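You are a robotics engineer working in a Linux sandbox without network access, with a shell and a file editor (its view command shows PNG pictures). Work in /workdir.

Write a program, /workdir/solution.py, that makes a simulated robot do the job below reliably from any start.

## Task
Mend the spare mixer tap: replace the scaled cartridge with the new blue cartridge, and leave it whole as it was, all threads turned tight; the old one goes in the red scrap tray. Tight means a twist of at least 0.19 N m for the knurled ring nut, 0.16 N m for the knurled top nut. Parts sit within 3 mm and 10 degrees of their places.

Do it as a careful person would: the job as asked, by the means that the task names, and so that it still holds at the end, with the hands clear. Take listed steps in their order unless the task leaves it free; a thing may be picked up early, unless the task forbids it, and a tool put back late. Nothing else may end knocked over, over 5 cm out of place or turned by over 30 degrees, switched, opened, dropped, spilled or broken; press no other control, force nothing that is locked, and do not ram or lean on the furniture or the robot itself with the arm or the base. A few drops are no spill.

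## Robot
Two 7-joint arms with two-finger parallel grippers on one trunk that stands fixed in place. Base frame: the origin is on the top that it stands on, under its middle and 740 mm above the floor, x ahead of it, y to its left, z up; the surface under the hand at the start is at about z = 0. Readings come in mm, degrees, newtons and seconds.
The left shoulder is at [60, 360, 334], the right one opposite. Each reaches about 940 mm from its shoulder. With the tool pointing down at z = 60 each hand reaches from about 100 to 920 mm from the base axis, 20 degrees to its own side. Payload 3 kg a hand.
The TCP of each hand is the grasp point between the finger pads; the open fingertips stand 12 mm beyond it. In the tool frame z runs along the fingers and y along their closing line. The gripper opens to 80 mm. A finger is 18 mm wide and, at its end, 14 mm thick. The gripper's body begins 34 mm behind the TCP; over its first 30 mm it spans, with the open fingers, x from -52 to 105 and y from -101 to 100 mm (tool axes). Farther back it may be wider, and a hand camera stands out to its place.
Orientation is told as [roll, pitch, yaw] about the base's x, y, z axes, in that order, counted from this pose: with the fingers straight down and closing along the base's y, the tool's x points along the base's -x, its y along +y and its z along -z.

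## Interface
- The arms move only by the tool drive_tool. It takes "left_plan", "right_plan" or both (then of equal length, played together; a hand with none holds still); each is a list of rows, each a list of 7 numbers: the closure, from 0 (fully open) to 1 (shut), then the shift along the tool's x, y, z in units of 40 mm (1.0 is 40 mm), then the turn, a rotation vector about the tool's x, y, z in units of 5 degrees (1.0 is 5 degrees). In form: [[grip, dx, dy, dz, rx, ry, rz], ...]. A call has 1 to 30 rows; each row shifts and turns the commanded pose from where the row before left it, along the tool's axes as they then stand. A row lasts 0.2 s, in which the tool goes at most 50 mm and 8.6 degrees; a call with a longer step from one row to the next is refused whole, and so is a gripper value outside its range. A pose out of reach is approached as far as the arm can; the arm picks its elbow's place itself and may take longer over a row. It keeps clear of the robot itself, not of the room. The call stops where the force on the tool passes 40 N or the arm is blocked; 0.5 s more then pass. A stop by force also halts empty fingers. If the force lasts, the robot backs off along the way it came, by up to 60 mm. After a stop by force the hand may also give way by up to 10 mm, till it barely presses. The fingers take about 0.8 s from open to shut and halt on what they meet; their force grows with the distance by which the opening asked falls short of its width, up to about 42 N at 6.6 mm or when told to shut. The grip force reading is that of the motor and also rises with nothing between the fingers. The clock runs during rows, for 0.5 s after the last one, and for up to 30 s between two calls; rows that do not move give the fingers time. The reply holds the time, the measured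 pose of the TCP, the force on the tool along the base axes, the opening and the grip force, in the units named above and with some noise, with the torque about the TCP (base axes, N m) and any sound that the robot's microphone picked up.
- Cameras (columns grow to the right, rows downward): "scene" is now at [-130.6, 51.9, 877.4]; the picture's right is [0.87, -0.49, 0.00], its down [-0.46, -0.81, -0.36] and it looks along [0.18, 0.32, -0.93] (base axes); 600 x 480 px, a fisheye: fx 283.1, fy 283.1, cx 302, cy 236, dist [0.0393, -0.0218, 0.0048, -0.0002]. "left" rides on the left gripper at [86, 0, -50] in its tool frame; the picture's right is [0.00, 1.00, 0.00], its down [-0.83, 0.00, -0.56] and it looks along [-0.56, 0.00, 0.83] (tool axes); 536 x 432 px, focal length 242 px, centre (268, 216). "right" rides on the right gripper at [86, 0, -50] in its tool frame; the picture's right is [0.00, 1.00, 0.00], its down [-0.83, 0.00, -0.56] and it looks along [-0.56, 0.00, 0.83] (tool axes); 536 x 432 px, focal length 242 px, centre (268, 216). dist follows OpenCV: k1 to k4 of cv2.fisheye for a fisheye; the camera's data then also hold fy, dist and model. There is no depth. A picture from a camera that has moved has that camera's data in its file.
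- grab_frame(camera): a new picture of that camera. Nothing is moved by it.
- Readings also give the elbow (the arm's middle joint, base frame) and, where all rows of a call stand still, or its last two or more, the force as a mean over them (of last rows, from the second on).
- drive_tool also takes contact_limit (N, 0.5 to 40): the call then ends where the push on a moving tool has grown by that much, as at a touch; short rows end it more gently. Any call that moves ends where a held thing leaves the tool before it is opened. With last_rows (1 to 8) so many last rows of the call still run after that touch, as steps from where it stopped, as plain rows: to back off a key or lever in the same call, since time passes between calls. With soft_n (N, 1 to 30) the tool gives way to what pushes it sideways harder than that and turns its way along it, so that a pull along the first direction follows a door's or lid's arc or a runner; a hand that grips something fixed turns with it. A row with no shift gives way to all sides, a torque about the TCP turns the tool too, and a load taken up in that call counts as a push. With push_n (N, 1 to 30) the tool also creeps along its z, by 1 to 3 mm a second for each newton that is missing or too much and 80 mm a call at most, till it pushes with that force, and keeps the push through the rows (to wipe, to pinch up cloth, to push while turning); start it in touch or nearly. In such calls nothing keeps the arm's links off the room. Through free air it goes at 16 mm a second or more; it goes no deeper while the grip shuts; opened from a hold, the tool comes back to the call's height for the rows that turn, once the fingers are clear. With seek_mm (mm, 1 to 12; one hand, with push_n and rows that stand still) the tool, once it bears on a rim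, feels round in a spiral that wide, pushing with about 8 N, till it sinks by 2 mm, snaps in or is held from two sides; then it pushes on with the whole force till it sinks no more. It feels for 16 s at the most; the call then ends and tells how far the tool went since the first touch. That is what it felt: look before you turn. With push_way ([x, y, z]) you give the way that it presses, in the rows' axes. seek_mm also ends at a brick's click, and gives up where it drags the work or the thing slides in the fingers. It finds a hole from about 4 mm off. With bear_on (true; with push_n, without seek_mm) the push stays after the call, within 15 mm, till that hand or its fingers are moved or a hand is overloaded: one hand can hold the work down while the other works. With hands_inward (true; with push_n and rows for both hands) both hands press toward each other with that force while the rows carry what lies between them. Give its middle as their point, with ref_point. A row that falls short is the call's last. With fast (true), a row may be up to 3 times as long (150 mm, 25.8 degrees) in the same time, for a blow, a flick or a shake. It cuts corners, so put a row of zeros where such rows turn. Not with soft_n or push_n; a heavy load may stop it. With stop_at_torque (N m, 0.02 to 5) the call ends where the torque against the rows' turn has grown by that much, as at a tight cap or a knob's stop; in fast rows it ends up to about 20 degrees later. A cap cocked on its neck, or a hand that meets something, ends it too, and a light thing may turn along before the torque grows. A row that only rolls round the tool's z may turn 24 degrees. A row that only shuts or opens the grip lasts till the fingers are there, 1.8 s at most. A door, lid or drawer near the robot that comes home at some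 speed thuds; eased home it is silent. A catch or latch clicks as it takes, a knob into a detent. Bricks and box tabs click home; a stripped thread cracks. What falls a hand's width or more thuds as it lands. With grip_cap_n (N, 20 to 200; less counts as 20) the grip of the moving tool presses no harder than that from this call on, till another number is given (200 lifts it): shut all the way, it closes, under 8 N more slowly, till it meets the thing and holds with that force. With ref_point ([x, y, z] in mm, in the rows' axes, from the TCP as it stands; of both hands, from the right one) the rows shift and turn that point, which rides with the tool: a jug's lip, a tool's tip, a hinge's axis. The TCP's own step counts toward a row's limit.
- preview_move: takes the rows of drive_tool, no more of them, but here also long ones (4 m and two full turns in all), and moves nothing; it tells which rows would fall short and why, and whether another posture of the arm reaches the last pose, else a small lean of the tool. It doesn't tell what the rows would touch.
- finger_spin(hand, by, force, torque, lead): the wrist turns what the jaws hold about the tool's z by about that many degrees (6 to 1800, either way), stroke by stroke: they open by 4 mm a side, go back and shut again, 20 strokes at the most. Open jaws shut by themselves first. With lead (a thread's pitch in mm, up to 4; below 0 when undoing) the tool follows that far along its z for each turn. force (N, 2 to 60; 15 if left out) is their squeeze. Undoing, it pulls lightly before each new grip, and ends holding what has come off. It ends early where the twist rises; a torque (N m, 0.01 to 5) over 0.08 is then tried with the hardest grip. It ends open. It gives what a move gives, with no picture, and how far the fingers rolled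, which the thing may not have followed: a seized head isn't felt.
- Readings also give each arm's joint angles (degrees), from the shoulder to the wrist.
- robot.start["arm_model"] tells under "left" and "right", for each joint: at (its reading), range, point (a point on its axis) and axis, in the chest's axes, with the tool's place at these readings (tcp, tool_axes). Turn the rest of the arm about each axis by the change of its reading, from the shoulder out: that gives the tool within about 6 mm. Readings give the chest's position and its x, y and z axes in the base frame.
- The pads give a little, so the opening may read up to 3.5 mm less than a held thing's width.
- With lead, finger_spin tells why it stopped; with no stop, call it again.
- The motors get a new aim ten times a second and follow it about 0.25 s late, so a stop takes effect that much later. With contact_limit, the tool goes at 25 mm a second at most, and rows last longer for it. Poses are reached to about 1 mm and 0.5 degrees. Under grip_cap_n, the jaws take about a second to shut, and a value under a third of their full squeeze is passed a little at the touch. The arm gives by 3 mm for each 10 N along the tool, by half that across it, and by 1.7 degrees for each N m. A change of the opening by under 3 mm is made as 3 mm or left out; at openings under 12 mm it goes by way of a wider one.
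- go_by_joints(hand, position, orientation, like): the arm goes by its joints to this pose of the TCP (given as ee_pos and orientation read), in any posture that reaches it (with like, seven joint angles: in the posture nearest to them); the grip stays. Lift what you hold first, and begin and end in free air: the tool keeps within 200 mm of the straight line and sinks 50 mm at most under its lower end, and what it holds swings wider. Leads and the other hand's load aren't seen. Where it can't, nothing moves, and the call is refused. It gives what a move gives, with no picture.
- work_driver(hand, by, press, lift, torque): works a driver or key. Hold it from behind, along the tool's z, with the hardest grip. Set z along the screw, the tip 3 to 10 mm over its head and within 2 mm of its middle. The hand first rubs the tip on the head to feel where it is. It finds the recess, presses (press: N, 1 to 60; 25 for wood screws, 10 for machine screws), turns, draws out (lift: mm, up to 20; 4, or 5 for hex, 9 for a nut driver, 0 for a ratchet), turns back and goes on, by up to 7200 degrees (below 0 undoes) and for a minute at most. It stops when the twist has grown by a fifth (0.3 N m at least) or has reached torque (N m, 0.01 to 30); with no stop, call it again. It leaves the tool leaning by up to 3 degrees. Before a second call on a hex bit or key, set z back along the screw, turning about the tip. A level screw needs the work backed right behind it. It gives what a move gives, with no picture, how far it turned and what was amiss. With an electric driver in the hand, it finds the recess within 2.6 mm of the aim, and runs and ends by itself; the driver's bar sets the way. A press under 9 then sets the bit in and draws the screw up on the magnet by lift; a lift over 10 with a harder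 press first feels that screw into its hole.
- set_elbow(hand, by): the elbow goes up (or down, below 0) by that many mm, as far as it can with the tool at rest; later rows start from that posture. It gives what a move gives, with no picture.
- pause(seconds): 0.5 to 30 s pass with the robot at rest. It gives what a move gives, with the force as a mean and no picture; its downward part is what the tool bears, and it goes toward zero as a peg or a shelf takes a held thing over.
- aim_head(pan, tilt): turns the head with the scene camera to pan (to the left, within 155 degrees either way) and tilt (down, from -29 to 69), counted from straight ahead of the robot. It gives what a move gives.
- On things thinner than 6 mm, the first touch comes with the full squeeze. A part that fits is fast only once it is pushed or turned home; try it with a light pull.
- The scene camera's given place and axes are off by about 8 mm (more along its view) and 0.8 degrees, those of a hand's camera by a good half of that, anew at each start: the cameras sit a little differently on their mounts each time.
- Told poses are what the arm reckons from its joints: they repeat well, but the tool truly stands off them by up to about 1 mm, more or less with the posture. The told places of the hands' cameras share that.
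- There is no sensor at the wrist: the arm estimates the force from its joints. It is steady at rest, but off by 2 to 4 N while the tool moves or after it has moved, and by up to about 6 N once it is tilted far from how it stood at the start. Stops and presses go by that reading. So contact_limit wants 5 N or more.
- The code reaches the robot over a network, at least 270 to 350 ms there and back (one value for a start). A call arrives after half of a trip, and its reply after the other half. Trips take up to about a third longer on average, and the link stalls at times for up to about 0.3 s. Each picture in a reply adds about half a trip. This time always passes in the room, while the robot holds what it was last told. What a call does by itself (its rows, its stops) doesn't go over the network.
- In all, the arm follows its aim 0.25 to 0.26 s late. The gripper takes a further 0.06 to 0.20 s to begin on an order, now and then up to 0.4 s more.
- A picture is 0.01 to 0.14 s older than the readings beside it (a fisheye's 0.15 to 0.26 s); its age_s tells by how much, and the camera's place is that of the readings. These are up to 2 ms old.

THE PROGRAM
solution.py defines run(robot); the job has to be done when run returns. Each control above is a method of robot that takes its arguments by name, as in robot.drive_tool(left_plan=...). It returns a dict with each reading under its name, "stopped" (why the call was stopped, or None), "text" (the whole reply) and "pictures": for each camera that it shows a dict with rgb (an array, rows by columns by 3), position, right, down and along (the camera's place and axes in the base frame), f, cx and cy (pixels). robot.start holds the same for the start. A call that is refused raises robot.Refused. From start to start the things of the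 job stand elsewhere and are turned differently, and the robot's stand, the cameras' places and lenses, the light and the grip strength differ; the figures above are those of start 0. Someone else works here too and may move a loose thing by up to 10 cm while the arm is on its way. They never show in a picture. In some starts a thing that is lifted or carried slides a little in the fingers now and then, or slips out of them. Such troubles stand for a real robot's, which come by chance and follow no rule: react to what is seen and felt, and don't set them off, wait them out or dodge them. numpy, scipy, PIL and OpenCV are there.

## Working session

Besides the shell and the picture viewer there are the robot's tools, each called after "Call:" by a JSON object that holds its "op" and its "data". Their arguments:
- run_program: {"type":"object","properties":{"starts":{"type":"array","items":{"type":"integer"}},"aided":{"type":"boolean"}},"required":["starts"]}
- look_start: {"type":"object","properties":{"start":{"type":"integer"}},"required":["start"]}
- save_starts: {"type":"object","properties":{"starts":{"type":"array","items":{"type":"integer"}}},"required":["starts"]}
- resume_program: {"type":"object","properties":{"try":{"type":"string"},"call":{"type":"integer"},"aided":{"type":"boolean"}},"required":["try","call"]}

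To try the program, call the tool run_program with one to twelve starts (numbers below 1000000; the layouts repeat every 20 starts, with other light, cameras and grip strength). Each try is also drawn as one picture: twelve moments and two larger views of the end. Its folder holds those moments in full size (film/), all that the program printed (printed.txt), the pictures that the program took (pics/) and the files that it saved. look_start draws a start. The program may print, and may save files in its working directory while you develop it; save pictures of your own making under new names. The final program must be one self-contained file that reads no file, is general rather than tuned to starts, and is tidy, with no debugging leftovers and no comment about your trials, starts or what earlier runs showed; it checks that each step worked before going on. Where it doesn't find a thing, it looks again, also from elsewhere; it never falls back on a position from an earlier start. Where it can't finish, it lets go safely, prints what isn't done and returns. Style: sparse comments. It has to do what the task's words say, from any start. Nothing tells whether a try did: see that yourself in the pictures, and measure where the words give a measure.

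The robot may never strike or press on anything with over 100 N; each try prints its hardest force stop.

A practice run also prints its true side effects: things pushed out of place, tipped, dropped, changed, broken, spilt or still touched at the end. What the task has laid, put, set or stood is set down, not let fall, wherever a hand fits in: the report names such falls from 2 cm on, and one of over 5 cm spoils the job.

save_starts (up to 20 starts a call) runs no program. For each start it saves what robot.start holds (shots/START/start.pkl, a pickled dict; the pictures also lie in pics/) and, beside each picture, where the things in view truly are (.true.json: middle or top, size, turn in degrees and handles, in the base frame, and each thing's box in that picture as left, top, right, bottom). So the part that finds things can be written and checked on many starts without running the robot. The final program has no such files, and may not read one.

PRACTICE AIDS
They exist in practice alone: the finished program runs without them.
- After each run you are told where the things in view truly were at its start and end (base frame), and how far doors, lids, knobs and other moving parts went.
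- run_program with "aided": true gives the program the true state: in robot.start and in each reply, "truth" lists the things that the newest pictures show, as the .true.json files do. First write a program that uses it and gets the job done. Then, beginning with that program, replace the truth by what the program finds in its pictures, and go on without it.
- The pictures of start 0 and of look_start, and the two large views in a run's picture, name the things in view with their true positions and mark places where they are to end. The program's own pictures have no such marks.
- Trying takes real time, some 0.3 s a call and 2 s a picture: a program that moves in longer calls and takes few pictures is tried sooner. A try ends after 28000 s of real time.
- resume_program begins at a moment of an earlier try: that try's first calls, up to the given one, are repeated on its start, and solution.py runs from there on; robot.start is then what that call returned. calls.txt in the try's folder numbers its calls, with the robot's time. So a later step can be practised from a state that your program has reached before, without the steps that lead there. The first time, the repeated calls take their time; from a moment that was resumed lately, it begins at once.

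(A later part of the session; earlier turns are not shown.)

```bash
cd /workdir && cat src/p2_view.py src/p3_find.py
```

```text
class View:
    """A hand camera's picture, with the camera's place as told and the arm that holds its correction."""

    PLACE, AXES = np.array([86.2, 0.0, -50.9]), rot(Y * -34) @ rot(Z * 90)

    def __init__(self, picture, arm):
        self.arm, self.opening = arm, arm.opening
        self.rgb = np.asarray(picture["rgb"])
        axes = np.array([picture["right"], picture["down"], picture["along"]], float).T
        self.told = np.array(picture["position"], float), Rotation.from_matrix(axes).as_matrix()
        self.f, self.centre = picture["f"], np.array([picture["cx"], picture["cy"]]) - 0.5
        self.tool = self.told[1] @ self.AXES.T
        self.tcp = self.told[0] - self.tool @ self.PLACE
        self.log = np.log(cv2.GaussianBlur(self.rgb.astype(np.float32), (0, 0), 0.7) + 10)
        self.size = np.array(self.rgb.shape[1::-1])
        self.cache = {}
        self.body = np.concatenate([a.outline() for a in arm.pair])

    @property
    def pose(self):
        place, axes = self.told
        return place + axes @ self.arm.mount[:3], axes @ rot(self.arm.mount[3:])

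    def project(self, points):
        place, axes = self.pose
        local = (np.asarray(points, float) - place) @ axes
        return self.centre + self.f * local[..., :2] / np.maximum(local[..., 2:], 1e-3)

    def rays(self, pixels):
        flat = (np.asarray(pixels, float) - self.centre) / self.f
        return np.concatenate([flat, np.ones_like(flat[..., :1])], -1) @ self.pose[1].T

    def on_level(self, pixels, z):
        place, rays = self.pose[0], self.rays(pixels)
        return place + rays * ((z - place[2]) / np.minimum(rays[..., 2:], -1e-3))

    def sample(self, image, pixels, outside=0.0):
        pixels = np.asarray(pixels, np.float32)
        flat = np.clip(pixels.reshape(-1, 2), -9, 9999)
        count = len(flat)
        grid = np.resize(flat, (count // 1000 + 1, 1000, 2))
        values = cv2.remap(image.astype(np.float32, copy=False), grid, None, cv2.INTER_LINEAR, borderValue=(outside,) * 3)
        return values.reshape(-1, *image.shape[2:])[:count].reshape(*pixels.shape[:-1], *image.shape[2:])

    @property
    def clear(self):
        """Pixels that the fingers do not hide."""
        if "clear" not in self.cache:
            mask = np.ones(self.rgb.shape[:2], np.uint8)
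            for side in (-1, 1):
                corners = [[x, side * (self.opening / 2 + y), z] for x in (-12, 12)
                           for y, z in ((-3, 15), (16, 15), (-3, -14), (30, -22), (2, -45), (44, -45))]
                outline = cv2.convexHull(self.project(self.tcp + corners @ self.tool.T).astype(np.int32))
                cv2.fillConvexPoly(mask, outline, 0)
            self.cache["clear"] = mask > 0
        return self.cache["clear"]

    @property
    def ground(self):
        """Where each pixel's ray meets the level of the bench."""
        return self.on_level(np.indices(self.size).T, 0.0)

    @property
    def smooth(self):
        if "smooth" not in self.cache:
            soft = cv2.GaussianBlur(self.log, (0, 0), 1.0)
            slope = np.hypot(cv2.Sobel(soft, cv2.CV_32F, 1, 0), cv2.Sobel(soft, cv2.CV_32F, 0, 1)).mean(2) / 8
            self.cache["smooth"] = slope < max(0.011, 3.2 * np.percentile(slope, 25))
        return self.cache["smooth"]

    @property
    def tint(self):
        """Log colours with the bench's grey taken as neutral."""
        if "tint" not in self.cache:
            plain = self.log[self.smooth & self.clear]
            plain = plain[np.ptp(plain, axis=1) < max(0.35, np.percentile(np.ptp(plain, axis=1), 20))]
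            self.cache["tint"] = self.log - np.median(plain, axis=0)
        return self.cache["tint"]

    @property
    def bare(self):
        """Pixels that show the bare bench: large, smooth and grey."""
        if "bare" not in self.cache:
            ground = self.ground
            mask = self.smooth & self.clear & (np.ptp(self.tint, axis=2) < 0.2) & (np.abs(self.tint.mean(2)) < 0.6)
            mask &= (ground[..., :2] > Bench.LOW - 50).all(2) & (ground[..., :2] < Bench.HIGH + 50).all(2)
            mask = mask.astype(np.uint8)
            depth = (self.body - self.pose[0]) @ self.pose[1][:, 2]
            for pixel, distance in zip(self.project(self.body), depth):
                if distance > 120 and np.abs(pixel).max() < 2000:
                    cv2.circle(mask, pixel.astype(int), int(75 * self.f / distance), 0, -1)
            mask = cv2.morphologyEx(mask, cv2.MORPH_OPEN, np.ones((3, 3), np.uint8))
            _, labels, stats, _ = cv2.connectedComponentsWithStats(mask, connectivity=4)
            self.cache["bare"] = (stats[:, 4] > 7000)[labels] & (mask > 0)
        return self.cache["bare"]


def ramp(value, low, high):
    return np.clip((value - low) / (high - low), 0, 1)


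def colour(view, kind):
    """How much each pixel looks like the board's wood, the tray's red, brass or the cartridge's blue."""
    red, green, blue = np.moveaxis(view.tint, 2, 0)
    if kind == "brass":
        return ramp(red - blue, 0.6, 0.9) * ramp(green - blue, 0.3, 0.5)
    if kind == "wood":
        return ramp(red - blue, 0.12, 0.28) * ramp(green, -0.12, -0.3) * ramp(red - green, 0.52, 0.4) * ramp(green - blue, 0.0, 0.08)
    if kind == "red":
        return ramp(red - green, 0.3, 0.55) * ramp(np.abs(blue - green), 0.3, 0.15) * ramp(green, -0.3, -0.6)
    return ramp(blue - red, 0.35, 0.8) * ramp(blue - green, 0.2, 0.42) * ramp(green, -0.15, -0.4)


def disc(radius):
    reach = int(np.ceil(radius))
    kernel = (np.hypot(*np.mgrid[-reach:reach + 1, -reach:reach + 1]) <= radius).astype(np.float32)
    return kernel / kernel.sum()


def spot(views, kind, z, radius, margin, near=None, within=1e9):
    """The place at height z where the views agree best on a patch of this colour and size, and its score."""
    cell = 4.0
    grid = np.moveaxis(np.mgrid[-90:620:cell, -480:760:cell], 0, -1)
    points = np.dstack([grid, np.full(grid.shape[:2], z)])
    total, seen = np.zeros((2, *grid.shape[:2]), np.float32)
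    for view in views:
        pixels = view.project(points)
        weight = view.sample(view.clear, pixels)
        total += weight * view.sample(colour(view, kind), pixels)
        seen += weight
    mean = total / (seen + 0.5)
    inner, outer = radius / cell, (radius + margin) / cell
    middle, both = (cv2.filter2D(mean, -1, disc(r)) for r in (inner, outer))
    score = middle - np.maximum(both * outer ** 2 - middle * inner ** 2, 0) / (outer ** 2 - inner ** 2)
    if near is not None:
        score[np.linalg.norm(grid - near[:2], axis=2) > within] = -1
    best = np.unravel_index(score.argmax(), score.shape)
    return at(grid[best], 0), float(score[best])


def box(x0, x1, y0, y1, z0, z1):
    return np.array([[x, y, z] for x in (x0, x1) for y in (y0, y1) for z in (z0, z1)], float)


def drum(radius, z0, z1, top=None, count=32):
    ring = np.array([heading(a) for a in np.arange(count) * 360 / count])
    return np.concatenate([ring * radius + Z * z0, ring * (top or radius) + Z * z1])


def placed(pieces, pose):
    """Pieces moved to a pose: x, y, z, yaw, and where given the tilts about x and y."""
    turn = rot(np.r_[pose[4:6], 0, 0, 0][:3] * [1, 1, 0]) @ rot(Z * pose[3])
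    return [piece @ turn.T + pose[:3] for piece in pieces]


def trace(view, pieces, spacing=2.5):
    """Samples on the outlines of convex pieces, of which the later ones hide the earlier."""
    pixels = view.project(np.concatenate(pieces))
    firsts = np.cumsum([0] + [len(piece) for piece in pieces])
    ends, shares, owners, hulls = [], [], [], []
    for index, (first, last) in enumerate(zip(firsts, firsts[1:])):
        hull = first + cv2.convexHull(pixels[first:last].astype(np.float32), returnPoints=False).ravel()
        hull = np.r_[hull, hull[0]]
        way = np.r_[0, np.cumsum(np.linalg.norm(np.diff(pixels[hull], axis=0), axis=1) + 1e-6)]
        along = np.interp(np.linspace(0, way[-1], int(min(way[-1] / spacing, 300)) + 4)[1:] - 1e-3, way, np.arange(len(way)))
        side = along.astype(int)
        ends.append(np.c_[hull[side], hull[side + 1]])
        shares.append(along - side)
        owners.append(np.full(len(side), index))
        hulls.append(pixels[hull[:-1]].astype(np.float32))
    ends, shares, owners = np.concatenate(ends), np.concatenate(shares)[:, None], np.concatenate(owners)
    step = pixels[ends[:, 1]] - pixels[ends[:, 0]]
    where = pixels[ends[:, 0]] + step * shares
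    normals = step[:, ::-1] * [1, -1] / (np.linalg.norm(step, axis=1, keepdims=True) + 1e-9)
    keep = (where > 4).all(1) & (where < view.size - 5).all(1)
    for index, hull in enumerate(hulls):
        for k in np.flatnonzero(keep & (owners < index)):
            keep[k] = cv2.pointPolygonTest(hull, where[k].tolist(), True) < -1.5
    return ends[keep], shares[keep], where[keep], normals[keep]


def edges(view, where, normals, reach, kind):
    """How far along each normal the nearest strong edge lies, and how well it is seen."""
    offsets = np.arange(-reach - 3, reach + 3.1, 0.5)
    lines = where[:, None] + normals[:, None] * offsets[:, None]
    across = normals[:, None, ::-1] * [1, -1]
    profile = sum(view.sample(view.rgb, lines + across * k) for k in (-1, 0, 1)) / 3
    slope = ndimage.gaussian_filter1d(profile, 1.5, axis=1, order=1) * 2
    strength = np.linalg.norm(slope, axis=2)
    trust = ramp(strength, 2, 14) * (0.7 + 0.3 * ramp(strength, 10, 60))
    if kind == "pad":
        trust = ramp(slope.mean(2), 2.5, 10) * ramp(np.roll(profile.mean(2), 5, 1), 140, 100)
        trust *= normals[:, :1] * np.sign(where[:, :1] - view.centre[0]) > -0.3
    else:
        trust *= view.sample(view.clear, lines) > 0.99
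    if kind in ("wood", "red", "blue"):
        like = view.sample(colour(view, kind), lines)
        trust *= ramp(np.roll(like, 5, 1) - np.roll(like, -5, 1), 0.1, 0.6)
    peak = (strength >= np.roll(strength, 1, 1)) & (strength > np.roll(strength, -1, 1)) & (np.abs(offsets) <= reach)
    best = (trust * peak * np.exp(-0.6 * (offsets / reach) ** 2))[:, 1:-1].argmax(1) + 1
    row = np.arange(len(best))
    before, middle, after = (strength[row, best + k] for k in (-1, 0, 1))
    shift = 0.25 * (after - before) / np.maximum(2 * middle - before - after, 1e-6)
    return offsets[best] + np.clip(shift, -0.5, 0.5), (trust * peak)[row, best]


def fit(jobs, start, doubt, reaches=(8, 5, 3, 2)):
    """Adjust values, each within its doubt, till the jobs' shapes lie on edges; a job is (view, shape, kind).

    Gives the values and the share of the outlines that found an edge."""
    start, doubt = np.array(start, float), np.array(doubt, float)
    free, values, share = np.flatnonzero(doubt), start.copy(), 0.0
    for reach in reaches:
        marks = []
        for view, shape, kind in jobs:
            ends, shares, where, normals = trace(view, shape(values, view))
            if len(where):
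                offsets, trust = edges(view, where, normals, reach, kind)
                marks.append((view, shape, ends, shares, where + normals * offsets[:, None], normals, trust))
        if not marks:
            break
        trust = np.concatenate([mark[-1] for mark in marks])

        def misses(guess):
            parts = []
            for view, shape, ends, shares, targets, normals, _ in marks:
                corners = np.concatenate(shape(guess, view))
                points = corners[ends[:, 0]] * (1 - shares) + corners[ends[:, 1]] * shares
                parts.append(((view.project(points) - targets) * normals).sum(1))
            return np.concatenate(parts)

        miss = misses(values)
        J = np.array([misses(values + np.eye(len(values))[k] * doubt[k] * 0.01) - miss for k in free]).T / 0.01
        change, away = np.zeros(len(free)), ((values - start)[free] / doubt[free])
        for width in np.array([1.0, 0.6, 0.4, 0.3, 0.25, 0.25]) * reach:
            weight = 0.3 * trust / (1 + ((miss + J @ change) / width) ** 2) ** 2
            change = -np.linalg.solve(J.T @ (J * weight[:, None]) + np.eye(len(free)), J.T @ (weight * miss) + away)
        values[free] += change * doubt[free]
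        share = float(np.mean(trust * (np.abs(misses(values)) < 1.2)))
    return values, share


BOARD = [box(-54.6, 73.6, -49.7, 49.7, 0, 16.9)]
BAR = np.array([[x, side * y, z] for x, y in ((20, 11), (93, 8.7), (97.3, 4.7)) for side in (-1, 1) for z in (10,)], float)
TRAY = [np.concatenate([drum(9, 0, 25, count=12) + [x, y, 0] for x in (-48.5, 48.5) for y in (-38.5, 38.5)])]
MOUNT_DOUBT = [2.6, 2.6, 6.0, 0.35, 0.35, 0.35]


def pads(view):
    """The two faces of each finger pad that the camera sees."""
    faces = []
    for side in (-1, 1):
        inner = view.opening / 2 + 2
        faces += [box(-8.55, 8.55, side * inner, side * (inner + 6.15), -4.8, -4.8),
                  box(8.55, 8.55, side * inner, side * (inner + 7.35), -4.8, 10.5)]
    return [face @ view.tool.T + view.tcp for face in faces]


def locate(views, pieces, kind, starts, doubt, reaches=(8, 5, 3, 2)):
    """The best of the poses that the pieces settle in from these starts, and its share of edges."""
    jobs = [(view, lambda pose, _: placed(pieces, pose), kind) for view in views]
    return max((fit(jobs, start, doubt, reaches) for start in starts), key=lambda result: result[1])


def calibrate(arm, views):
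    """Correct a camera's mount by the dark finger pads, which stay in place from picture to picture."""
    def shape(mount, view):
        arm.mount = mount
        return pads(view)

    views = [view for view in views if view.arm is arm]
    view, grey = views[-1], np.mean([view.rgb.mean(2) for view in views], axis=0)
    faces = shape(np.zeros(6), view)
    ends, shares, where, normals = trace(view, faces, 4)
    outer = normals[:, 0] * np.sign(where[:, 0] - view.centre[0]) > -0.3
    corners = np.concatenate(faces)
    points = (corners[ends[:, 0]] * (1 - shares) + corners[ends[:, 1]] * shares)[outer]
    shifts = np.mgrid[-16:16.1:1.3, -16:16.1:1.3, -27:27.1:3].reshape(3, -1).T
    pixels = view.project(points - (shifts @ view.told[1].T)[:, None])
    inside, outside = (view.sample(grey, pixels + normals[outer] * k) for k in (-3, 3))
    score = (ramp(outside - inside, 5, 50) * ramp(inside, 140, 100)).mean(1)
    jobs = [(view, shape, "pad") for view in views[-3:]]
    fits = [fit(jobs, np.r_[shifts[k], 0, 0, 0], MOUNT_DOUBT, (6, 4, 2)) for k in np.argsort(-score)[:6]]
    arm.mount = max(fits, key=lambda result: result[1])[0]


def refine(arms, views, tap):
    """Fit the pose of the tap's board and the cameras' mounts together."""
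    def mounted(shape):
        def inner(values, view):
            view.arm.mount = values[4:].reshape(-1, 6)[arms.index(view.arm)]
            return shape(values, view)
        return inner

    jobs = [(view, mounted(lambda pose, _: placed(BOARD, pose[:4])), "wood") for view in views]
    for arm in arms:
        jobs += [(view, mounted(lambda _, view: pads(view)), "pad") for view in views if view.arm is arm][-4:]
    start = np.concatenate([tap] + [arm.mount for arm in arms])
    values, _ = fit(jobs, start, [8, 8, 0.3, 5] + MOUNT_DOUBT * len(arms), (6, 4, 2.5, 2))
    for arm, mount in zip(arms, values[4:].reshape(-1, 6)):
        arm.mount = mount
    return values[:4]


def find_tap(views, rough):
    """The pose of the tap's board, its x along the spout, or None."""
    starts = [np.r_[(rough - heading(yaw) * 9.5)[:2], 0, yaw] for yaw in range(0, 180, 20)]
    pose, share = locate(views, BOARD, "wood", starts, [15, 15, 0, 20], (16, 10, 6, 3))
    other = np.r_[pose[:3] + heading(pose[3]) * 19, pose[3] + 180]
    bars = [locate(views, [BAR + Z * 117], None, [start], [1.5, 1.5, 1.5, 5], (5, 3, 2))[1] for start in (pose, other)]
    if share < 0.2 or max(bars) < 0.35:
        return None
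    return (pose, other)[int(np.argmax(bars))]


def lug_angle(views, pose):
    """The bearing of the lug that stands out from the top of a cartridge's body."""
    angles = np.arange(0, 360, 2)
    ring = np.array([heading(angle) for angle in angles])
    total, seen = np.zeros((2, len(angles)))
    for view in views:
        blue = view.tint[..., 2] - view.tint[..., 0] - 0.3 * view.tint[..., 1]
        hull = cv2.convexHull(view.project(placed(CARTRIDGE, pose)[0]).astype(np.float32))
        lug, beyond = (view.project(pose[:3] + ring * radius + Z * 31) for radius in (19.6, 25))
        body = np.median(view.sample(blue, view.project(pose[:3] + ring * 15 + Z * 33)))
        outside = np.array([-cv2.pointPolygonTest(hull, pixel.tolist(), True) for pixel in lug])
        weight = ramp(outside, 0.6, 1.8) * (view.sample(view.clear, beyond) > 0.99)
        ground = view.sample(blue, beyond)
        total += weight * np.clip((view.sample(blue, lug) - ground) / np.maximum(body - ground, 0.4), 0, 1)
        seen += weight
    bump = ndimage.gaussian_filter1d((total + 0.05) / (seen + 0.25), 3, mode="wrap")
    return float(angles[bump.argmax()])


def likeness(views, flats, centre, reach, yaws=(0,)):
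    """A grid round a place, and for each yaw how well the views show these level outlines about each of its points."""
    span = int(np.abs(np.concatenate(flats)[:, :2]).max()) + 10
    grid = np.moveaxis(np.mgrid[-reach - span:reach + span + 1, -reach - span:reach + span + 1], 0, -1) + centre[:2]
    spokes = np.add.outer(np.arange(span, -span - 1, -1), 1j * np.arange(span, -span - 1, -1))
    total, seen = np.zeros((2, len(yaws), 2 * reach + 1, 2 * reach + 1))
    for flat in flats:
        z, slants, clears = flat[:, 2].mean(), 0.0, 0.0
        for view in views:
            pixels = view.project(np.dstack([grid, np.full(grid.shape[:2], z + centre[2])]))
            clear = cv2.erode(view.sample(view.clear, pixels), np.ones((5, 5))) > 0.99
            dx, dy = np.gradient(cv2.GaussianBlur(view.sample(view.log, pixels), (0, 0), 0.7), axis=(0, 1))
            slant = ((dx + 1j * dy) ** 2).mean(2)
            slants, clears = slants + clear * slant / (np.abs(slant) + 0.001), clears + clear
        hull = cv2.convexHull(flat[:, :2].round(1).astype(np.float32))[:, 0] @ [1, 1j]
        for k, yaw in enumerate(yaws):
            corners = hull * np.exp(1j * np.radians(yaw))
            normals = np.exp(-1j * np.angle(-1j * (np.roll(corners, -1) - corners)))
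            beyond = ((spokes[..., None] - corners) * normals).real
            line = np.exp(-beyond.max(2) ** 2)
            line *= (1 if z > 1 else 0.5) / line.sum()
            total[k] += fftconvolve(slants, line * normals[beyond.argmax(2)] ** 2, "valid").real
            seen[k] += fftconvolve(clears, line, "valid")
    return grid[span:-span, span:-span], total / (seen + 0.5)


def bar_angle(views, pose, angles):
    """The bearing of the lever's bar, and its share of edges."""
    starts = [np.r_[pose[:3], angle] for angle in angles]
    rough = locate(views, [BAR], None, starts, [0, 0, 0, 2], (5,))[0]
    pose, share = locate(views, [BAR], None, [rough], [0, 0, 2, 3], (5, 3, 2))
    return pose[3], share
```

```bash
cd /workdir && cat src/p4_bench.py src/p5_parts.py
```

```text
FINGERS = 30


def hand_points(opening):
    """Points on the underside of the fingers (the first FINGERS), the palm, the camera and the wrist, in tool axes."""
    fingers = [[x, side * (opening / 2 + y), z] for x in (-10, 0, 10) for side in (-1, 1)
               for y, z in ((0, 12), (7, 12), (14, 12), (20, -8), (29, -20))]
    palm = [[x, y, z] for x, z in ((-32, -52), (-21, -34), (0, -34), (21, -34), (32, -52)) for y in np.linspace(-103, 103, 19)]
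    cameras = [[x, y, z] for x, z in ((-53, -43), (-42, -43), (45, -70), (60, -65), (74, -56), (86, -48), (98, -50), (111, -66))
               for y in (-17, 0, 17)]
    wrist = [heading(a) * r - Z * z for a in range(0, 360, 20) for r, z in ((48, 100), (65, 170), (70, 250))]
    return np.array(fingers + palm + cameras + wrist, float)


def stereo(first, second):
    """Points on the edges that two pictures, taken side by side, both show."""
    (place, axes), (other, _) = first.pose, second.pose
    right = unit(other - place)
    down = unit(np.cross(axes[:, 2], right))
    rays = np.dstack([(np.indices(first.size).T - first.centre) / first.f, np.ones(first.size[::-1])])
    rays = rays @ [right, down, np.cross(right, down)]
    pictures, good = [], True
    for view in (first, second):
        pixels = view.project(view.pose[0] + rays * 100)
        picture = np.clip((view.sample(view.log, pixels) - np.median(view.log)) * 90 + 150, 0, 255)
        pictures.append(np.pad(picture.astype(np.uint8), ((0, 0), (64, 0), (0, 0))))
        good &= cv2.erode(view.sample(view.clear, pixels), np.ones((9, 9))) > 0.99
    shift = cv2.StereoSGBM_create(0, 64, 5, 600, 2400, 1, 31, 15, 80, 1).compute(*pictures)[:, 64:] / 16
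    slope = ndimage.gaussian_filter(pictures[0][:, 64:].astype(np.float32), (1.2, 1.2, 0), order=(0, 1, 0))
    good &= (shift > 5) & (np.abs(slope).max(2) > 2) & (np.arange(first.size[0]) - shift > 6)
    points = place + rays[good] * (first.f * np.linalg.norm(other - place) / shift[good, None])
    return points[(points[:, 2] > -15) & (cKDTree(first.body).query(points)[0] > 110)]


class Bench:
    """Heights of what stands on the bench: known things, what stereo pairs show, and all that hides the bare bench."""

    LOW, HIGH, CELL, LAYER = np.array([-100.0, -560.0]), np.array([750.0, 860.0]), 5.0, 10.0

    def __init__(self):
        self.shape = ((self.HIGH - self.LOW) / self.CELL).astype(int)
        self.xy = np.moveaxis(np.indices(self.shape), 0, -1) * self.CELL + self.LOW
        self.votes, self.solid = np.zeros((2, 30, *self.shape), np.float32)
        self.things, self.maps = {}, {}
        self.seen = self.tall = np.zeros(self.shape, np.float32)

    def cells(self, points):
        return tuple(np.moveaxis(np.clip(np.round((points[..., :2] - self.LOW) / self.CELL).astype(int), 0, self.shape - 1), -1, 0))

    def widen(self, image, margin):
        return cv2.dilate(image, (disc(margin / self.CELL) > 0).astype(np.uint8))

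    def measure(self, first, second):
        points = stereo(first, second)
        points = points[((points[:, :2] > self.LOW) & (points[:, :2] < self.HIGH)).all(1)]
        layers = np.clip(np.round(points[:, 2] / self.LAYER), 0, len(self.solid) - 1).astype(int)
        np.add.at(self.solid, (layers, *self.cells(points)), ((points - first.pose[0]) ** 2).sum(1) / first.f ** 2)

    def carve(self, view):
        bare = view.bare.astype(np.float32)
        weight = 0.4 if np.mean(view.rgb[view.bare].max(1, initial=0) > 240) > 0.1 else 1.0
        place, axes = view.pose
        K = np.array([[view.f, 0, view.centre[0]], [0, view.f, view.centre[1]], [0, 0, 1]])
        for layer, votes in enumerate(self.votes):
            corner = at(self.LOW, layer * self.LAYER) - place
            if corner[2] < -60:
                warp = K @ axes.T @ np.array([Y * self.CELL, X * self.CELL, corner]).T
                ahead = (self.xy - place[:2]) @ axes[:2, 2] + corner[2] * axes[2, 2] > 30
                seen = cv2.warpPerspective(bare, warp, tuple(self.shape[::-1]), flags=cv2.INTER_LINEAR | cv2.WARP_INVERSE_MAP)
                votes += weight * ahead * (seen > 0.9)

    def footprint(self, piece):
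        cells = (piece[:, 1::-1] - self.LOW[::-1]) / self.CELL
        mask = np.zeros(self.shape, np.uint8)
        return cv2.fillConvexPoly(mask, cv2.convexHull(np.round(cells * 16).astype(np.int32)), 1, shift=4)

    def conclude(self, feet):
        """Work out the heights of all that was seen, apart from the known things and the arms' feet."""
        for foot in feet:
            self.put(str(foot), [piece + at(foot, 0) for piece in FOOT])
            self.votes[2:, np.linalg.norm(self.xy - foot[:2], axis=2) < 190] = 1
        known = np.max([self.footprint(piece) for pieces in self.things.values() for piece in pieces], axis=0)
        carved = np.cumprod(self.votes < 1, axis=0).sum(0) * self.LAYER * (1 - self.widen(known, 25))
        solid = (ndimage.uniform_filter(self.solid, 3) > 5.5) & (self.solid > 10)
        tops = ((solid.T * np.arange(1, len(solid) + 1)).T.max(0) * self.LAYER * (1 - self.widen(known, 12))).astype(np.float32)
        near = self.widen(tops, 20)
        self.seen = np.maximum(np.where(near > 0, np.minimum(carved, near + 10), carved), tops * (tops > 50)).astype(np.float32)
        self.tall = self.widen(tops * (self.xy[..., 0] > 150), 30)
        self.maps = {}

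    def put(self, name, pieces):
        self.things[name] = pieces
        self.maps = {}

    def heights(self, margin, *without):
        """The height of what stands within margin of each cell; a margin below 0 discounts the blur of what was seen."""
        if (margin, without) not in self.maps:
            heights = self.seen if margin > 0 else np.maximum(-self.widen(-self.seen, -margin) - 10, 0)
            for name, pieces in self.things.items():
                for piece in pieces if name not in without else []:
                    heights = np.maximum(heights, self.footprint(piece) * np.float32(piece[:, 2].max()))
            self.maps[margin, without] = self.widen(heights, max(margin, 0))
        return self.maps[margin, without]

    def under(self, points, margin, *without):
        return self.heights(margin, *without)[self.cells(points)]

    def headroom(self, points):
        """The least height of each set of points above the tall things round the bench."""
        return np.min(points[..., 2] - self.tall[self.cells(points)], axis=-1)

    def room(self, points, margin, *without):
        """The least height of each set of points above what stands within margin of them."""
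        under = self.under(points, margin, *without)
        return np.min(points[..., 2] - np.where(under > 0, under, -12.0), axis=-1, initial=np.inf)


FOOT = [drum(85, 0, 300), box(-160, 0, -100, 100, 0, 140)]
TRAY_SHELL = [box(-57.5, 57.5, -47.5, 47.5, 0, 4)] + [box(x, x, -47.5, 47.5, 0, 25) for x in (-55, 55)] + [
    box(-57.5, 57.5, y, y, 0, 25) for y in (-45, 45)]
TAP = BOARD + [box(-3, 23, -70, 70, 0, 12), drum(27, 0, 96)]
SPOUT = [box(25, 75, -10.5, 10.5, 45, 76), box(75, 146, -10.5, 10.5, 45, 82)]


def dotted(views, pose):
    """Whether the lever shows the red dot and the blue one that its top bears."""
    patch = np.mgrid[26:37, 1:9, 10:11].reshape(3, -1).T
    red, blue = placed([patch * [1, -1, 1], patch], pose)
    warmth = [[view.sample(view.tint, view.project(dot)) @ [1, 0, -1] for dot in (red, blue)] for view in views]
    return max(warm.max() - cold.min() for warm, cold in warmth) > 0.6


CARTRIDGE = [drum(17.3, 0, 33), drum(12.5, 33, 46)]
CARTRIDGE_TOP = [drum(17.3, 33, 33), drum(12.5, 33, 46)]
ROUND, NEAR = tuple(np.arange(0, 180, 7.5)), tuple(np.arange(-37.5, 38, 7.5))

# A way to hold a part: how high and how wide, how far from its middle, and at which turns of the hand against it.
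# In a skewed hold the jaws turn the part square as they shut.
Hold = namedtuple("Hold", "grip width shift turns skewed", defaults=(0, ROUND, False))
# A hand that comes to a part under the spout goes down so far back from it, and in and out level.
Grasp = namedtuple("Grasp", "arm yaw lean back play", defaults=(0, 16))


class Part:
    """A part of the tap. Heights in the tap are those of its foot; the others count from its foot.

    rims: the circles (radius, height) that show on it; hollow: the radius of the opening in its foot;
    holds: for each way that it may lie, its usual hold and the spare ones; entry: where it starts to go onto the tap;
    rest: where it then comes to lie; seat: where it is home; probe: the opening with which the fingertips feel its top."""

    def __init__(self, name, rims, height, hollow, holds, entry, rest, seat, probe, extra=()):
        self.name, self.height, self.holds = name, height, holds
        self.entry, self.rest, self.seat, self.probe = entry, rest, seat, probe
        self.form = rims, hollow, list(extra)
        self.pose = self.grasp = self.pitch = None
        self.sure = self.fallen = self.hidden = False
        self.lie(0)
        self.held(0, 0)
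        self.hang, self.raised, self.shunned = self.grip, 0.0, []

    @property
    def grip(self):
        return self.hold.grip

    @property
    def width(self):
        return self.hold.width

    @property
    def usual(self):
        return self.holds[self.pitch][0]

    def lie(self, pitch):
        """Take the shape that it has upright (0), on its side (90) or upside down (180)."""
        if pitch == self.pitch:
            return
        rims, hollow, extra = self.form
        radius, shoulder = rims[0][0], rims[1][1]
        self.pitch, self.hold = pitch, self.holds[pitch][0]
        self.axes, self.foot = {0: (np.eye(3), np.zeros(3)), 90: (rot(Y * 90), Z * radius - X * shoulder / 2),
                                180: (rot(X * 180), Z * self.height)}[pitch]

        def laid(pieces):
            return [piece @ self.axes.T + self.foot for piece in pieces]

        self.pieces = laid([drum(radius, 0, rims[-1][1]), drum(7, 0, self.height)] + extra)
        self.points = np.concatenate([np.linspace(piece.mean(0), piece[::len(piece) // 25 + 1], 5).reshape(-1, 3) for piece in self.pieces])
        self.skin, self.spindle = laid([drum(0.85 * radius, shoulder, shoulder), drum(2, 52, 68)])
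        if pitch == 90:
            self.flats = self.outline = laid(CARTRIDGE + [drum(4.8, 46, 61)])
        else:
            rims = [rims[1], rims[0], (hollow, 0)] + rims[2:] if pitch else rims
            self.flats = laid([drum(r, z, z) for r, z in rims])
            self.outline = laid([drum(radius, 0, shoulder)]) + self.flats[1:]

    def spot(self, yaw, facing=0.0):
        """The way from its origin to the TCP of a hand that takes it at this yaw."""
        return heading(yaw if self.hold.turns is ROUND else facing) * self.hold.shift + Z * self.grip

    def target(self, yaw):
        return self.pose[:3] + self.spot(yaw, self.pose[3])

    def gape(self, yaw, play):
        """How wide the fingers open to come down on it at this yaw, with so much play."""
        skew = np.radians(abs(wrap(yaw - self.pose[3], 180))) if self.hold.skewed and self.pose is not None else 0
        return min(self.width / np.cos(skew) + 18 * np.tan(skew) + play, 80)

    def held(self, turn, lean):
        """Take it as held by a hand that came turned and leant so against it."""
        turn -= wrap(turn, 180) * self.hold.skewed
        self.turn = tool(turn, lean).T
        self.offset = self.turn @ -self.spot(turn)

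    def carried(self, points=None):
        """Its points, or others that go with it, in the axes of the tool that holds it."""
        return (self.points if points is None else points) @ self.turn.T + self.offset


def round_holds(grip, width):
    return {pitch: [Hold(z, width, shift) for shift in (0, 6, -6)] for pitch, z in ((0, grip), (180, max(grip, 17)))}


BAR_HOLDS = [Hold(14, 20, shift, NEAR, True) for shift in (45, 70)]
LEVER_HOLDS = {0: [Hold(14.5, 37.4, 0, NEAR)] + BAR_HOLDS, 180: [Hold(14, 20.4, 45, (0,))] + BAR_HOLDS}
CARTRIDGE_HOLDS = {0: [Hold(49, 24.8), Hold(62, 9.5), Hold(73, 6)],
                   90: [Hold(17.3, 34.6, 0, (0,)), Hold(17.3, 34.6, -8, (0,)), Hold(35.5, 46, 6.5, (90,)), Hold(17.3, 34.6, 0, NEAR, True)]}


def cartridge(name):
    return Part(name, [(17.3, 0), (17.3, 33), (12.5, 46)], 72, 0, CARTRIDGE_HOLDS, 101, 71, 71, 0)
```

```bash
cd /workdir && sed -n 1,400p src/p6_job.py
```

```text
class Workplace:
    """The two arms and what is known of the bench: looking round, and travelling over it."""

    PARKED = [-140, 15, 0, 110, 0, 55, 0]

    def __init__(self, robot):
        self.robot = robot
        self.left, self.right = self.arms = [Arm(robot, "left"), Arm(robot, "right")]
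        self.left.pair = self.right.pair = self.arms
        self.worker, self.bumps = self.right, 0
        self.bench = Bench()
        self.nut = Part("top nut", [(12, 0), (11.6, 12.6)], 15, 3.3, round_holds(14, 23.3), 143, 137.4, 133, 0)
        self.lever = Part("lever", [(18.5, 0), (18.6, 14.3), (17.3, 16.3)], 16.3, 5, LEVER_HOLDS, 143, 117, 117, 16, [np.r_[BAR, BAR - Z * 6]])
        self.dome = Part("dome", [(25.7, 0), (25, 20.3), (13.8, 27)], 27, 24, round_holds(22, 50.5), 107, 90.3, 89, 30)
        self.ring = Part("ring nut", [(23.2, 0), (23, 15), (13.3, 15.3)], 15, 20, round_holds(14.5, 45.7), 104, 97, 92, 37)
        self.old, self.new = cartridge("old cartridge"), cartridge("new cartridge")

    def station(self, arm, azimuth, radius=430, z=400):
        """Two pictures, side by side, from high over the bench."""
        arm.swing(at(arm.shoulder + heading(azimuth) * radius, z), azimuth, 25, 380)
        first = arm.look()
        arm.move(arm.aim_p + arm.aim_R[:, 1] * 35)
        return first, arm.look()

    def waiting(self, arm):
        """Where a hand waits, high over the bench, for the other one."""
        return at(arm.shoulder + (heading(20) * 470 if arm is self.right else heading(-25) * 380), 410)

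    def park_left(self):
        self.left.swing(at(self.left.shoulder + heading(125) * 520, 380), 125, 0, 330)
        self.left.take_posture(self.PARKED)

    def use(self, arm):
        """Bring this arm out, with the other one out of its way."""
        left, right = self.arms
        if arm is left and self.worker is right:
            self.straighten(right)
            right.move(at(right.aim_p, max(right.aim_p[2], 240)))
            right.swing(at(right.shoulder + heading(45) * 560, 380), 45, 0, 380)
            right.take_posture(right.posture(self.waiting(right), 20))
            left.take_posture(left.posture(at(left.shoulder + heading(125) * 520, 380), 125))
        elif arm is right and self.worker is left:
            self.park_left()
        self.worker = arm
        return arm

    def seek(self, views, find, name):
        """What find makes of the views; till it finds its thing, more are taken from elsewhere."""
        left, right = self.arms
        others = [(right, 52, 540), (right, 25, 540), (left, 20, 380), (left, -25, 380), (left, 55, 380)]
        while (found := find()) is None:
            if not others:
                raise Failed(f"the {name} was not found")
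            arm, azimuth, radius = others.pop(0)
            views.append(self.station(self.use(arm), azimuth, radius, 380)[0])
        return found

    def survey(self):
        """Find the tap, the tray and the new cartridge, and map all else that stands on the bench."""
        left, right = self.arms
        pairs = [self.station(right, 10)] + [self.station(left, azimuth) for azimuth in (-40, 0, 35, 70)]
        self.park_left()
        pairs += [self.station(right, azimuth) for azimuth in (38, 66)]
        views = [first for first, _ in pairs]
        for arm in self.arms:
            calibrate(arm, views)

        def tap():
            rough, score = spot(views, "wood", 15, 58, 35, at([330, 100], 0), 300)
            note("wood", score)
            if score < 0.1:
                return None
            azimuth = bearing(rough - self.use(right).shoulder)
            right.swing(at(right.shoulder + heading(55) * 500, 300), azimuth - 85, 0, 300)
            for twist in (-175, -90, 0, 88):
                right.swing(at(rough, 230), azimuth - twist, 0, 230)
                views.append(right.look())
            pose = find_tap(views[-4:], rough)
            return None if pose is None else refine(self.arms, views, pose)

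        def tray():
            rough, score = spot(views, "red", 10, 55, 35)
            pose, share = locate(views, TRAY, "red", [np.r_[rough, yaw] for yaw in (0, 45, 90, 135)], [10, 10, 0, 30], (10, 6, 3, 2))
            note("red", score, share)
            return pose if score > 0.25 and share > 0.12 else None

        def new():
            rough, score = spot(views, "blue", 25, 17, 22)
            note("blue", score)
            return locate(views, CARTRIDGE_TOP, "blue", [np.r_[rough, 0]], [8, 8, 0, 0], (6, 4, 2))[0] if score > 0.25 else None

        self.tap = self.seek(views, tap, "tap")
        self.axis, self.spout = at(self.tap, 0), self.tap[3]
        self.azimuth = bearing(self.axis - right.shoulder)
        self.tray, self.new.pose = self.seek(views, tray, "tray"), self.seek(views, new, "new cartridge")
        for view in views:
            self.bench.carve(view)
        for pair in pairs:
            self.bench.measure(*pair)
        for name, pieces, pose in (("tap", TAP, self.tap), ("spout", SPOUT, self.tap), ("tray", TRAY_SHELL, self.tray),
                                   (self.new.name, self.new.pieces, self.new.pose)):
            self.bench.put(name, placed(pieces, pose))
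        self.bench.conclude([arm.shoulder for arm in self.arms])
        self.chart_tap(self.nut)

    def chart_tap(self, top):
        """Map the tap with all its parts up to this one."""
        pieces = [drum(26, 0, 148), box(0, 100, -14, 14, 0, 130)] if top in (self.nut, self.lever) else [drum(26, 0, 143)]
        self.bench.put("spindle", placed(pieces, self.tap) if top else [])

    def floor(self, places):
        """The height of the board or the tray's floor at these places, else that of the bench."""
        board, tray = (self.bench.footprint(*placed(pieces, pose)) for pieces, pose in ((BOARD, self.tap), (TRAY, self.tray)))
        return np.maximum(17.0 * board, 4.0 * tray)[self.bench.cells(places)]

    def by_spout(self, points, margin=0.0):
        """Which points lie under, in or over the spout."""
        local = (points - self.axis) @ rot(Z * self.spout)
        return (np.abs(local[..., 1]) < 10.5 + margin) & (local[..., 0] > 25) & (local[..., 0] < 144 + margin)

    def lack(self, arm, poses, margin):
        """How much higher the hand and its load must go to pass through these poses."""
        points = hand_points(arm.opening)
        if arm.load:
            points = np.r_[points, arm.load.carried()]
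        points = np.concatenate([points @ R.T + p for p, R in poses])
        forearm = np.concatenate([arm.forearm(p, R) for p, R in poses])
        return max(0.0, 15 - self.bench.room(points, margin), 15 - self.bench.headroom(forearm), 85 - points[:, 2].min())

    def straighten(self, arm):
        """Bring an elbow that has strayed sideways back over the arm's line."""
        elbow = arm.chain(arm.q)[3][3] - arm.shoulder
        if abs(np.cross(heading(bearing(arm.p - arm.shoulder)), elbow)[2]) < 50 or arm.cramped(arm.p):
            return
        for _ in range(4):
            goal = arm.posture(arm.aim_p, arm.yaw, arm.lean, 0.1)
            if goal is None:
                return
            lack = self.lack(arm, [arm.chain(q)[:2] for q in np.linspace(arm.q, goal, 15)], 25)
            if not lack:
                try:
                    return arm.take_posture(goal)
                except self.robot.Refused:
                    lack = 40
            arm.move(arm.aim_p + Z * min(lack + 20, 120))

    def course(self, arm, p, yaw, lean, variant=0):
        """Poses that lead to a goal over all that stands on the bench and clear of the robot, or None.

        A cramped arm that finds no way backs out first."""
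        if arm.posture(p, yaw, lean, 0.25) is None:
            return None
        along, first = arm.route(p, yaw, lean), arm.route(p, yaw, lean, 0)
        routes = sorted([along, first], key=len) + [arm.route(p, yaw, lean, share) for share in (1, 0.5)]
        for poses in routes[variant:] + routes[:variant]:
            need = ndimage.maximum_filter1d([pose[0][2] + self.lack(arm, [pose], 20) for pose in poses], 3)
            heights = np.minimum(np.maximum.accumulate(need), np.maximum.accumulate(need[::-1])[::-1])
            poses = [(at(place, z), R) for (place, R), z in zip(poses, heights)] + [(p, tool(yaw, lean))]
            if arm.can(poses):
                return poses
        if arm.cramped(arm.p) and self.make_room(arm):
            self.straighten(arm)
            return self.course(arm, p, yaw, lean, variant)
        return None

    def reaches(self, arm, p, yaw, lean=0.0):
        return arm.posture(p, yaw, lean) is not None and self.course(arm, p, yaw, lean) is not None

    def arrives(self, arm, p, yaw, lean, attempts=2):
        """Travel to a pose; false where the arm did not get there."""
        if gap(arm.aim_p, p) < 3 and abs(wrap(arm.yaw - yaw)) + abs(arm.lean - lean) < 3 and arm.move(p, yaw, lean):
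            return True
        for attempt in range(attempts):
            self.straighten(arm)
            poses = self.course(arm, p, yaw, lean, attempt)
            if poses and arm.follow(poses[:-1]):
                self.straighten(arm)
                if arm.follow(poses[-1:]):
                    return True
            note("go", str(poses is None), _extra(arm.reply)[:150])
            if poses is None:
                self.make_room(arm)
                continue
            self.bumps += bool(arm.reply["stopped"])
            arm.retrace(poses)
            if self.bumps > 8:
                raise Failed("the arm keeps being stopped on its way")
        return False

    def go(self, arm, p, yaw, lean=0.0):
        if not self.arrives(arm, p, yaw, lean, 4):
            raise Failed("the arm did not get where it was sent")

    def make_room(self, arm):
        """Go up and toward the middle of the arm's reach, as far as the robot's own body allows."""
        toward = unit(at(arm.shoulder + heading(45 if arm is self.right else 0) * 520 - arm.p, 0))
        for slant, (rise, way) in product((0, 15), ((30, 80), (0, 80), (0, 30), (40, 0))):
            p = arm.aim_p + Z * rise + toward * max(way, slant)
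            z = p[2] + self.lack(arm, [(p, arm.aim_R)], 20)
            poses = [(at(place, z), arm.aim_R) for place in (arm.aim_p + toward * slant, p)]
            if arm.can(poses):
                return arm.follow(poses)
        return False

    def views_of(self, place, count=2, aside=0.0, levels=((150, 0), (200, 0), (170, 35), (240, 35), (300, 20))):
        """Pictures of a place from straight above it, or so far aside, each with the hand turned another way."""
        arm = self.worker
        if not arm.load:
            arm = self.use(self.right if gap(place, self.right.shoulder) < 790 else self.left)
            arm.open(80)
        views, used = [], []
        azimuth = bearing(place[:3] - arm.shoulder)
        poses = []
        for more, (z, lean), twist in product((0, 100), levels, (0, -90, 80, -45, 40, -170, -130)):
            yaw, lean = azimuth - twist, arm.lean if arm.load else lean
            p = at(place[:3] - tool(yaw, lean) @ (View.PLACE - X * (aside + more)), z)
            sight = np.linspace(place[:3] + Z * 10, p + tool(yaw, lean) @ View.PLACE, 40)
            if not self.by_spout(sight[(sight[:, 2] > 45) & (sight[:, 2] < 82)], 8).any():
                poses.append((p, yaw, lean))
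        for p, yaw, lean in sorted(poses, key=lambda pose: arm.cramped(pose[0]) > 40):
            if len(views) < count and all(abs(wrap(yaw - other)) > 35 for other in used):
                if not self.lack(arm, [(p, tool(yaw, lean))], 10) and self.reaches(arm, p, yaw, lean) and self.arrives(arm, p, yaw, lean):
                    views.append(arm.look())
                    used.append(yaw)
        return views


class Handler(Workplace):
    """Finding loose parts, picking them up and standing them down."""

    ROOMY, NARROW = (20, 15, 10, 5), (0, -5, -10)
    MEETING = np.array([400.0, 0.0, 450.0])

    def mark(self, part, pose):
        part.pose = pose
        self.bench.put(part.name, [] if pose is None else placed(part.pieces, pose))

    def sightings(self, views, part, reach):
        """Poses within reach of its last one in which the views may show a part as it lies now, each with its score."""
        near, yaws = part.pose, np.arange(0, 360, 10) if part.pitch == 90 else part.pose[3:]
        grid, scores = likeness(views, part.flats, near, reach, yaws)
        taken = np.maximum(self.bench.under(grid, part.usual.width * 0.3, part.name, "spout") > self.floor(grid) + 3,
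                           0.5 * self.by_spout(np.dstack([grid, grid[..., 0] * 0])))
        foreign = ndimage.minimum_filter(self.bench.seen, 5)[self.bench.cells(grid)] > 0
        score, found = scores.max(0) - 0.3 * taken - foreign, []
        peaks = np.argwhere(score == ndimage.maximum_filter(score, 15))
        for i, j in sorted(peaks, key=lambda peak: -score[tuple(peak)])[:4]:
            start = np.r_[grid[i, j], self.floor(grid[i, j]), yaws[scores[:, i, j].argmax()]]
            pose, share = locate(views, part.outline, None, [start], [3, 3, 0, 6 * (part.pitch == 90)], (6, 4, 2))
            blue, brass, spindle = (max(view.sample(colour(view, kind), view.project(placed([points], pose)[0])).mean() for view in views)
                                    for kind, points in (("blue", part.skin), ("brass", part.skin), ("brass", part.spindle)))
            share += 0.3 * ramp(spindle, 0.1, 0.4) * (part in (self.old, self.new)) - 0.5 * ((brass > 0.33) != (part is self.ring))
            if (blue > 0.3) == (part is self.new):
                found.append((share + score[i, j], pose, part.pitch))
        return found

    def spy(self, views, part, reach=125, any_way=False):
        """The pose of a part within reach of where it was last, or None; with any_way it may have tipped over."""
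        was, found = part.pitch, []
        for pitch in part.holds if any_way else [was]:
            part.lie(pitch)
            bias = 0.25 * (part is self.ring and pitch == 180) - 0.2 * (any_way and pitch == 90)
            found += [(score + bias + 0.15 * (gap(pose, part.pose) < 6) * (not any_way), pose, pitch)
                      for score, pose, pitch in self.sightings(views, part, reach)]
        found.sort(key=lambda entry: -entry[0])
        note("spy", part, views, found)
        for score, pose, pitch in found:
            if score < 0.65:
                break
            part.lie(pitch)
            if part is self.lever:
                pose[3], share = bar_angle(views, pose, range(0, 360, 5))
                note("bar", part, views, pose, share)
                if any_way and share < 0.35:
                    continue
                if any_way:
                    part.lie(0 if dotted(views, pose) else 180)
            return pose
        return part.lie(was)

    def search(self, part):
        """Find a part from above: where it was last, and then round about and however it may lie; gives the views."""
        views, last = [], part.pose
        for shift in [None] * (not part.fallen) + [[0, 0], [0, 130], [0, -130], [120, 0], [-120, 0]]:
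            if shift is None:
                close = self.views_of(last)
                pose = self.spy(close, part) if close else None
            else:
                part.fallen, part.pose = True, last
                views += self.views_of(last[:3] + at(shift, 0), 1, 0, ((230, 30), (280, 20), (230, 0)))
                pose = self.spy(views, part, 180 + 60 * any(shift), True) if views else None
            if pose is not None and (part.fallen or gap(pose, last) > 30):
                self.mark(part, pose)
                close = self.views_of(pose, 2, 45 * part.fallen)
                views += close
                pose = self.spy(close or views, part, 25, part.fallen)
                if pose is not None and part.fallen and not part.pitch:
                    part.pose, close = pose, self.views_of(pose) or views
                    pose = self.spy(close, part, 10)
            if pose is not None:
                if part is self.new and not part.pitch:
                    pose[3] = lug_angle(close or views, pose)
                    note("lug", part, close, pose, 0)
                if part.fallen or gap(pose, last) > 4:
                    part.grasp, part.hidden = None, False
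                part.sure, part.fallen = True, False
                self.mark(part, pose)
                return close or views
        self.mark(part, None)
        part.pose = last
        raise Failed(f"the {part.name} was not found")

    def ways_out(self, part, yaw):
        """How far a part has to be drawn toward this bearing, or away from it, before it can be lifted past the spout."""
        points = placed([part.points], part.pose)[0]
        if not self.by_spout(points[points[:, 2] < 47]).any():
            return [0]
        ways = []
        for backs in (np.arange(0, 130, 5), -np.arange(0, 130, 5)):
            path = points + np.outer(backs, heading(yaw))[:, None]
            overlaps = (self.bench.under(path, 0, part.name, "spout") > part.pose[2] + 4).sum(1)
            free = ~self.by_spout(path, 6).any(1) & (np.maximum.accumulate(overlaps) <= overlaps[0])
            ways += list(backs[free][:5:4])
        return ways

    def has_room(self, hand, way, part, margin):
        """Whether the hand, its points given at the grasp, can come down a way back from there and go in level."""
        bench, least = self.bench, 5 if margin > 0 else 1
        if bench.room(hand + way, margin, part.name) <= least or hand[FINGERS:, 2].min() < 4:
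            return False
        low = (hand[:, 2] < 41) & (np.arange(len(hand)) < FINGERS)
        path = hand + np.linspace(0 * way, way, int(np.linalg.norm(way) / 10), False)[:, None]
        return all(min(bench.room(points[~low], margin, part.name), bench.room(points[low], margin, part.name, "spout")) > least
                   for points in path)

    def grasps(self, arm, part, spots, leans=(0,), margins=ROOMY):
        """The grasps in which the open hand has room, at spots (place, yaw, way back); each with its worth, the best first."""
        options, play = [], 16 if margins[0] > 0 else 8
        for p, yaw, back in spots:
            if any(tried.arm is arm and abs(wrap(yaw - tried.yaw)) < 25 for tried in part.shunned):
                continue
            points, way = hand_points(part.gape(yaw, play)), heading(yaw) * back
            skew = abs(wrap(yaw - part.pose[3], 180)) if part.hold.skewed and part.pose is not None else 0
            for lean in leans:
                hand = points @ tool(yaw, lean).T + p
                margin = next((margin for margin in margins if self.has_room(hand, way, part, margin)), None)
                if margin is None or self.bench.headroom(arm.forearm(p + way, tool(yaw, lean))) <= 5:
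                    continue
                if arm.posture(p, yaw, lean) is not None and arm.posture(p + way + Z * 60, yaw, lean, 0.5) is not None:
                    effort = 0.5 * abs(lean) + 0.3 * skew + 0.1 * abs(back) + 0.02 * abs(wrap(yaw - bearing(p - arm.shoulder)))
                    options.append((margin - effort, Grasp(arm, yaw, lean, back, play)))
        return sorted(options, key=lambda option: -option[0])

    def goals(self, arm, part, turn, lean):
        """Poses of the tool, turned and leant so against a part, that put it where it belongs; the best first."""
        if part is self.old:
            spots = sorted(([x, y, 0] for x in (-26, -13, 0, 13, 26) for y in (-16, 0, 16)), key=np.linalg.norm)
            points = part.carried()
            for margin in (20, 10, 5):
                for p in spots @ rot(Z * self.tray[3]).T + at(self.tray, 4 + part.grip):
                    yaws = [yaw for yaw in self.tray[3] + np.arange(0, 360, 22.5)
                            if self.bench.under(points @ tool(yaw, lean).T + p, 5, part.name).max() <= 4]
                    for _, grasp in self.grasps(arm, part, product([p], yaws, [0]), [lean], [margin])[:6]:
                        yield p, grasp.yaw
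            return
        p = at(self.axis, part.rest + part.grip)
        yaws = {self.lever: [self.spout + turn], self.nut: [], self.ring: []}.get(part, [self.spout + 90 + turn])
        if part is not self.lever:
            yaws += [bearing(p - arm.shoulder) - twist for twist in (92, 2, -45, 45, -90, 135, -135, 180)]
        for yaw in yaws:
            if arm.posture(p, yaw, lean) is not None:
                yield p, yaw

    def serves(self, arm, part, turn, lean):
        """Whether a grasp will do for what comes next."""
        part.held(turn, lean)
        if part.hold is not part.usual:
            return True
        if part.pitch:
            return self.meeting(arm, part) is not None
        return next(self.goals(arm, part, turn, lean), None) is not None

    def choose_grasp(self, part, margins=ROOMY):
        """A grasp with which a part can be taken and brought on, or None."""
        facing = part.pose[3]
        spots = [(part.target(yaw), yaw, back) for yaw in facing + np.add.outer([0, 180], part.hold.turns).ravel()
                 for back in self.ways_out(part, yaw)]
        leans = [0, 15, -15, 30, -30, 42, -42] + [48] * (margins is self.NARROW or any(back for _, _, back in spots))
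        for arm in (self.right, self.left):
            options = self.grasps(arm, part, spots, leans, margins)
            if part is self.new and not part.pitch:
                keyed = lambda grasp: arm.posture(at(self.axis, 120), self.spout + 90 + grasp.yaw - facing, grasp.lean) is not None
                options.sort(key=lambda option: -option[0] - 7 * keyed(option[1]))
            if part.grasp and part.grasp.arm is arm and part.hold is part.usual:
                options = self.grasps(arm, part, [(part.target(part.grasp.yaw), part.grasp.yaw, 0)], [part.grasp.lean], (5, 0)) + options
            serving = {}
            for _, grasp in options[:80]:
                _, yaw, lean, back, _ = grasp
```

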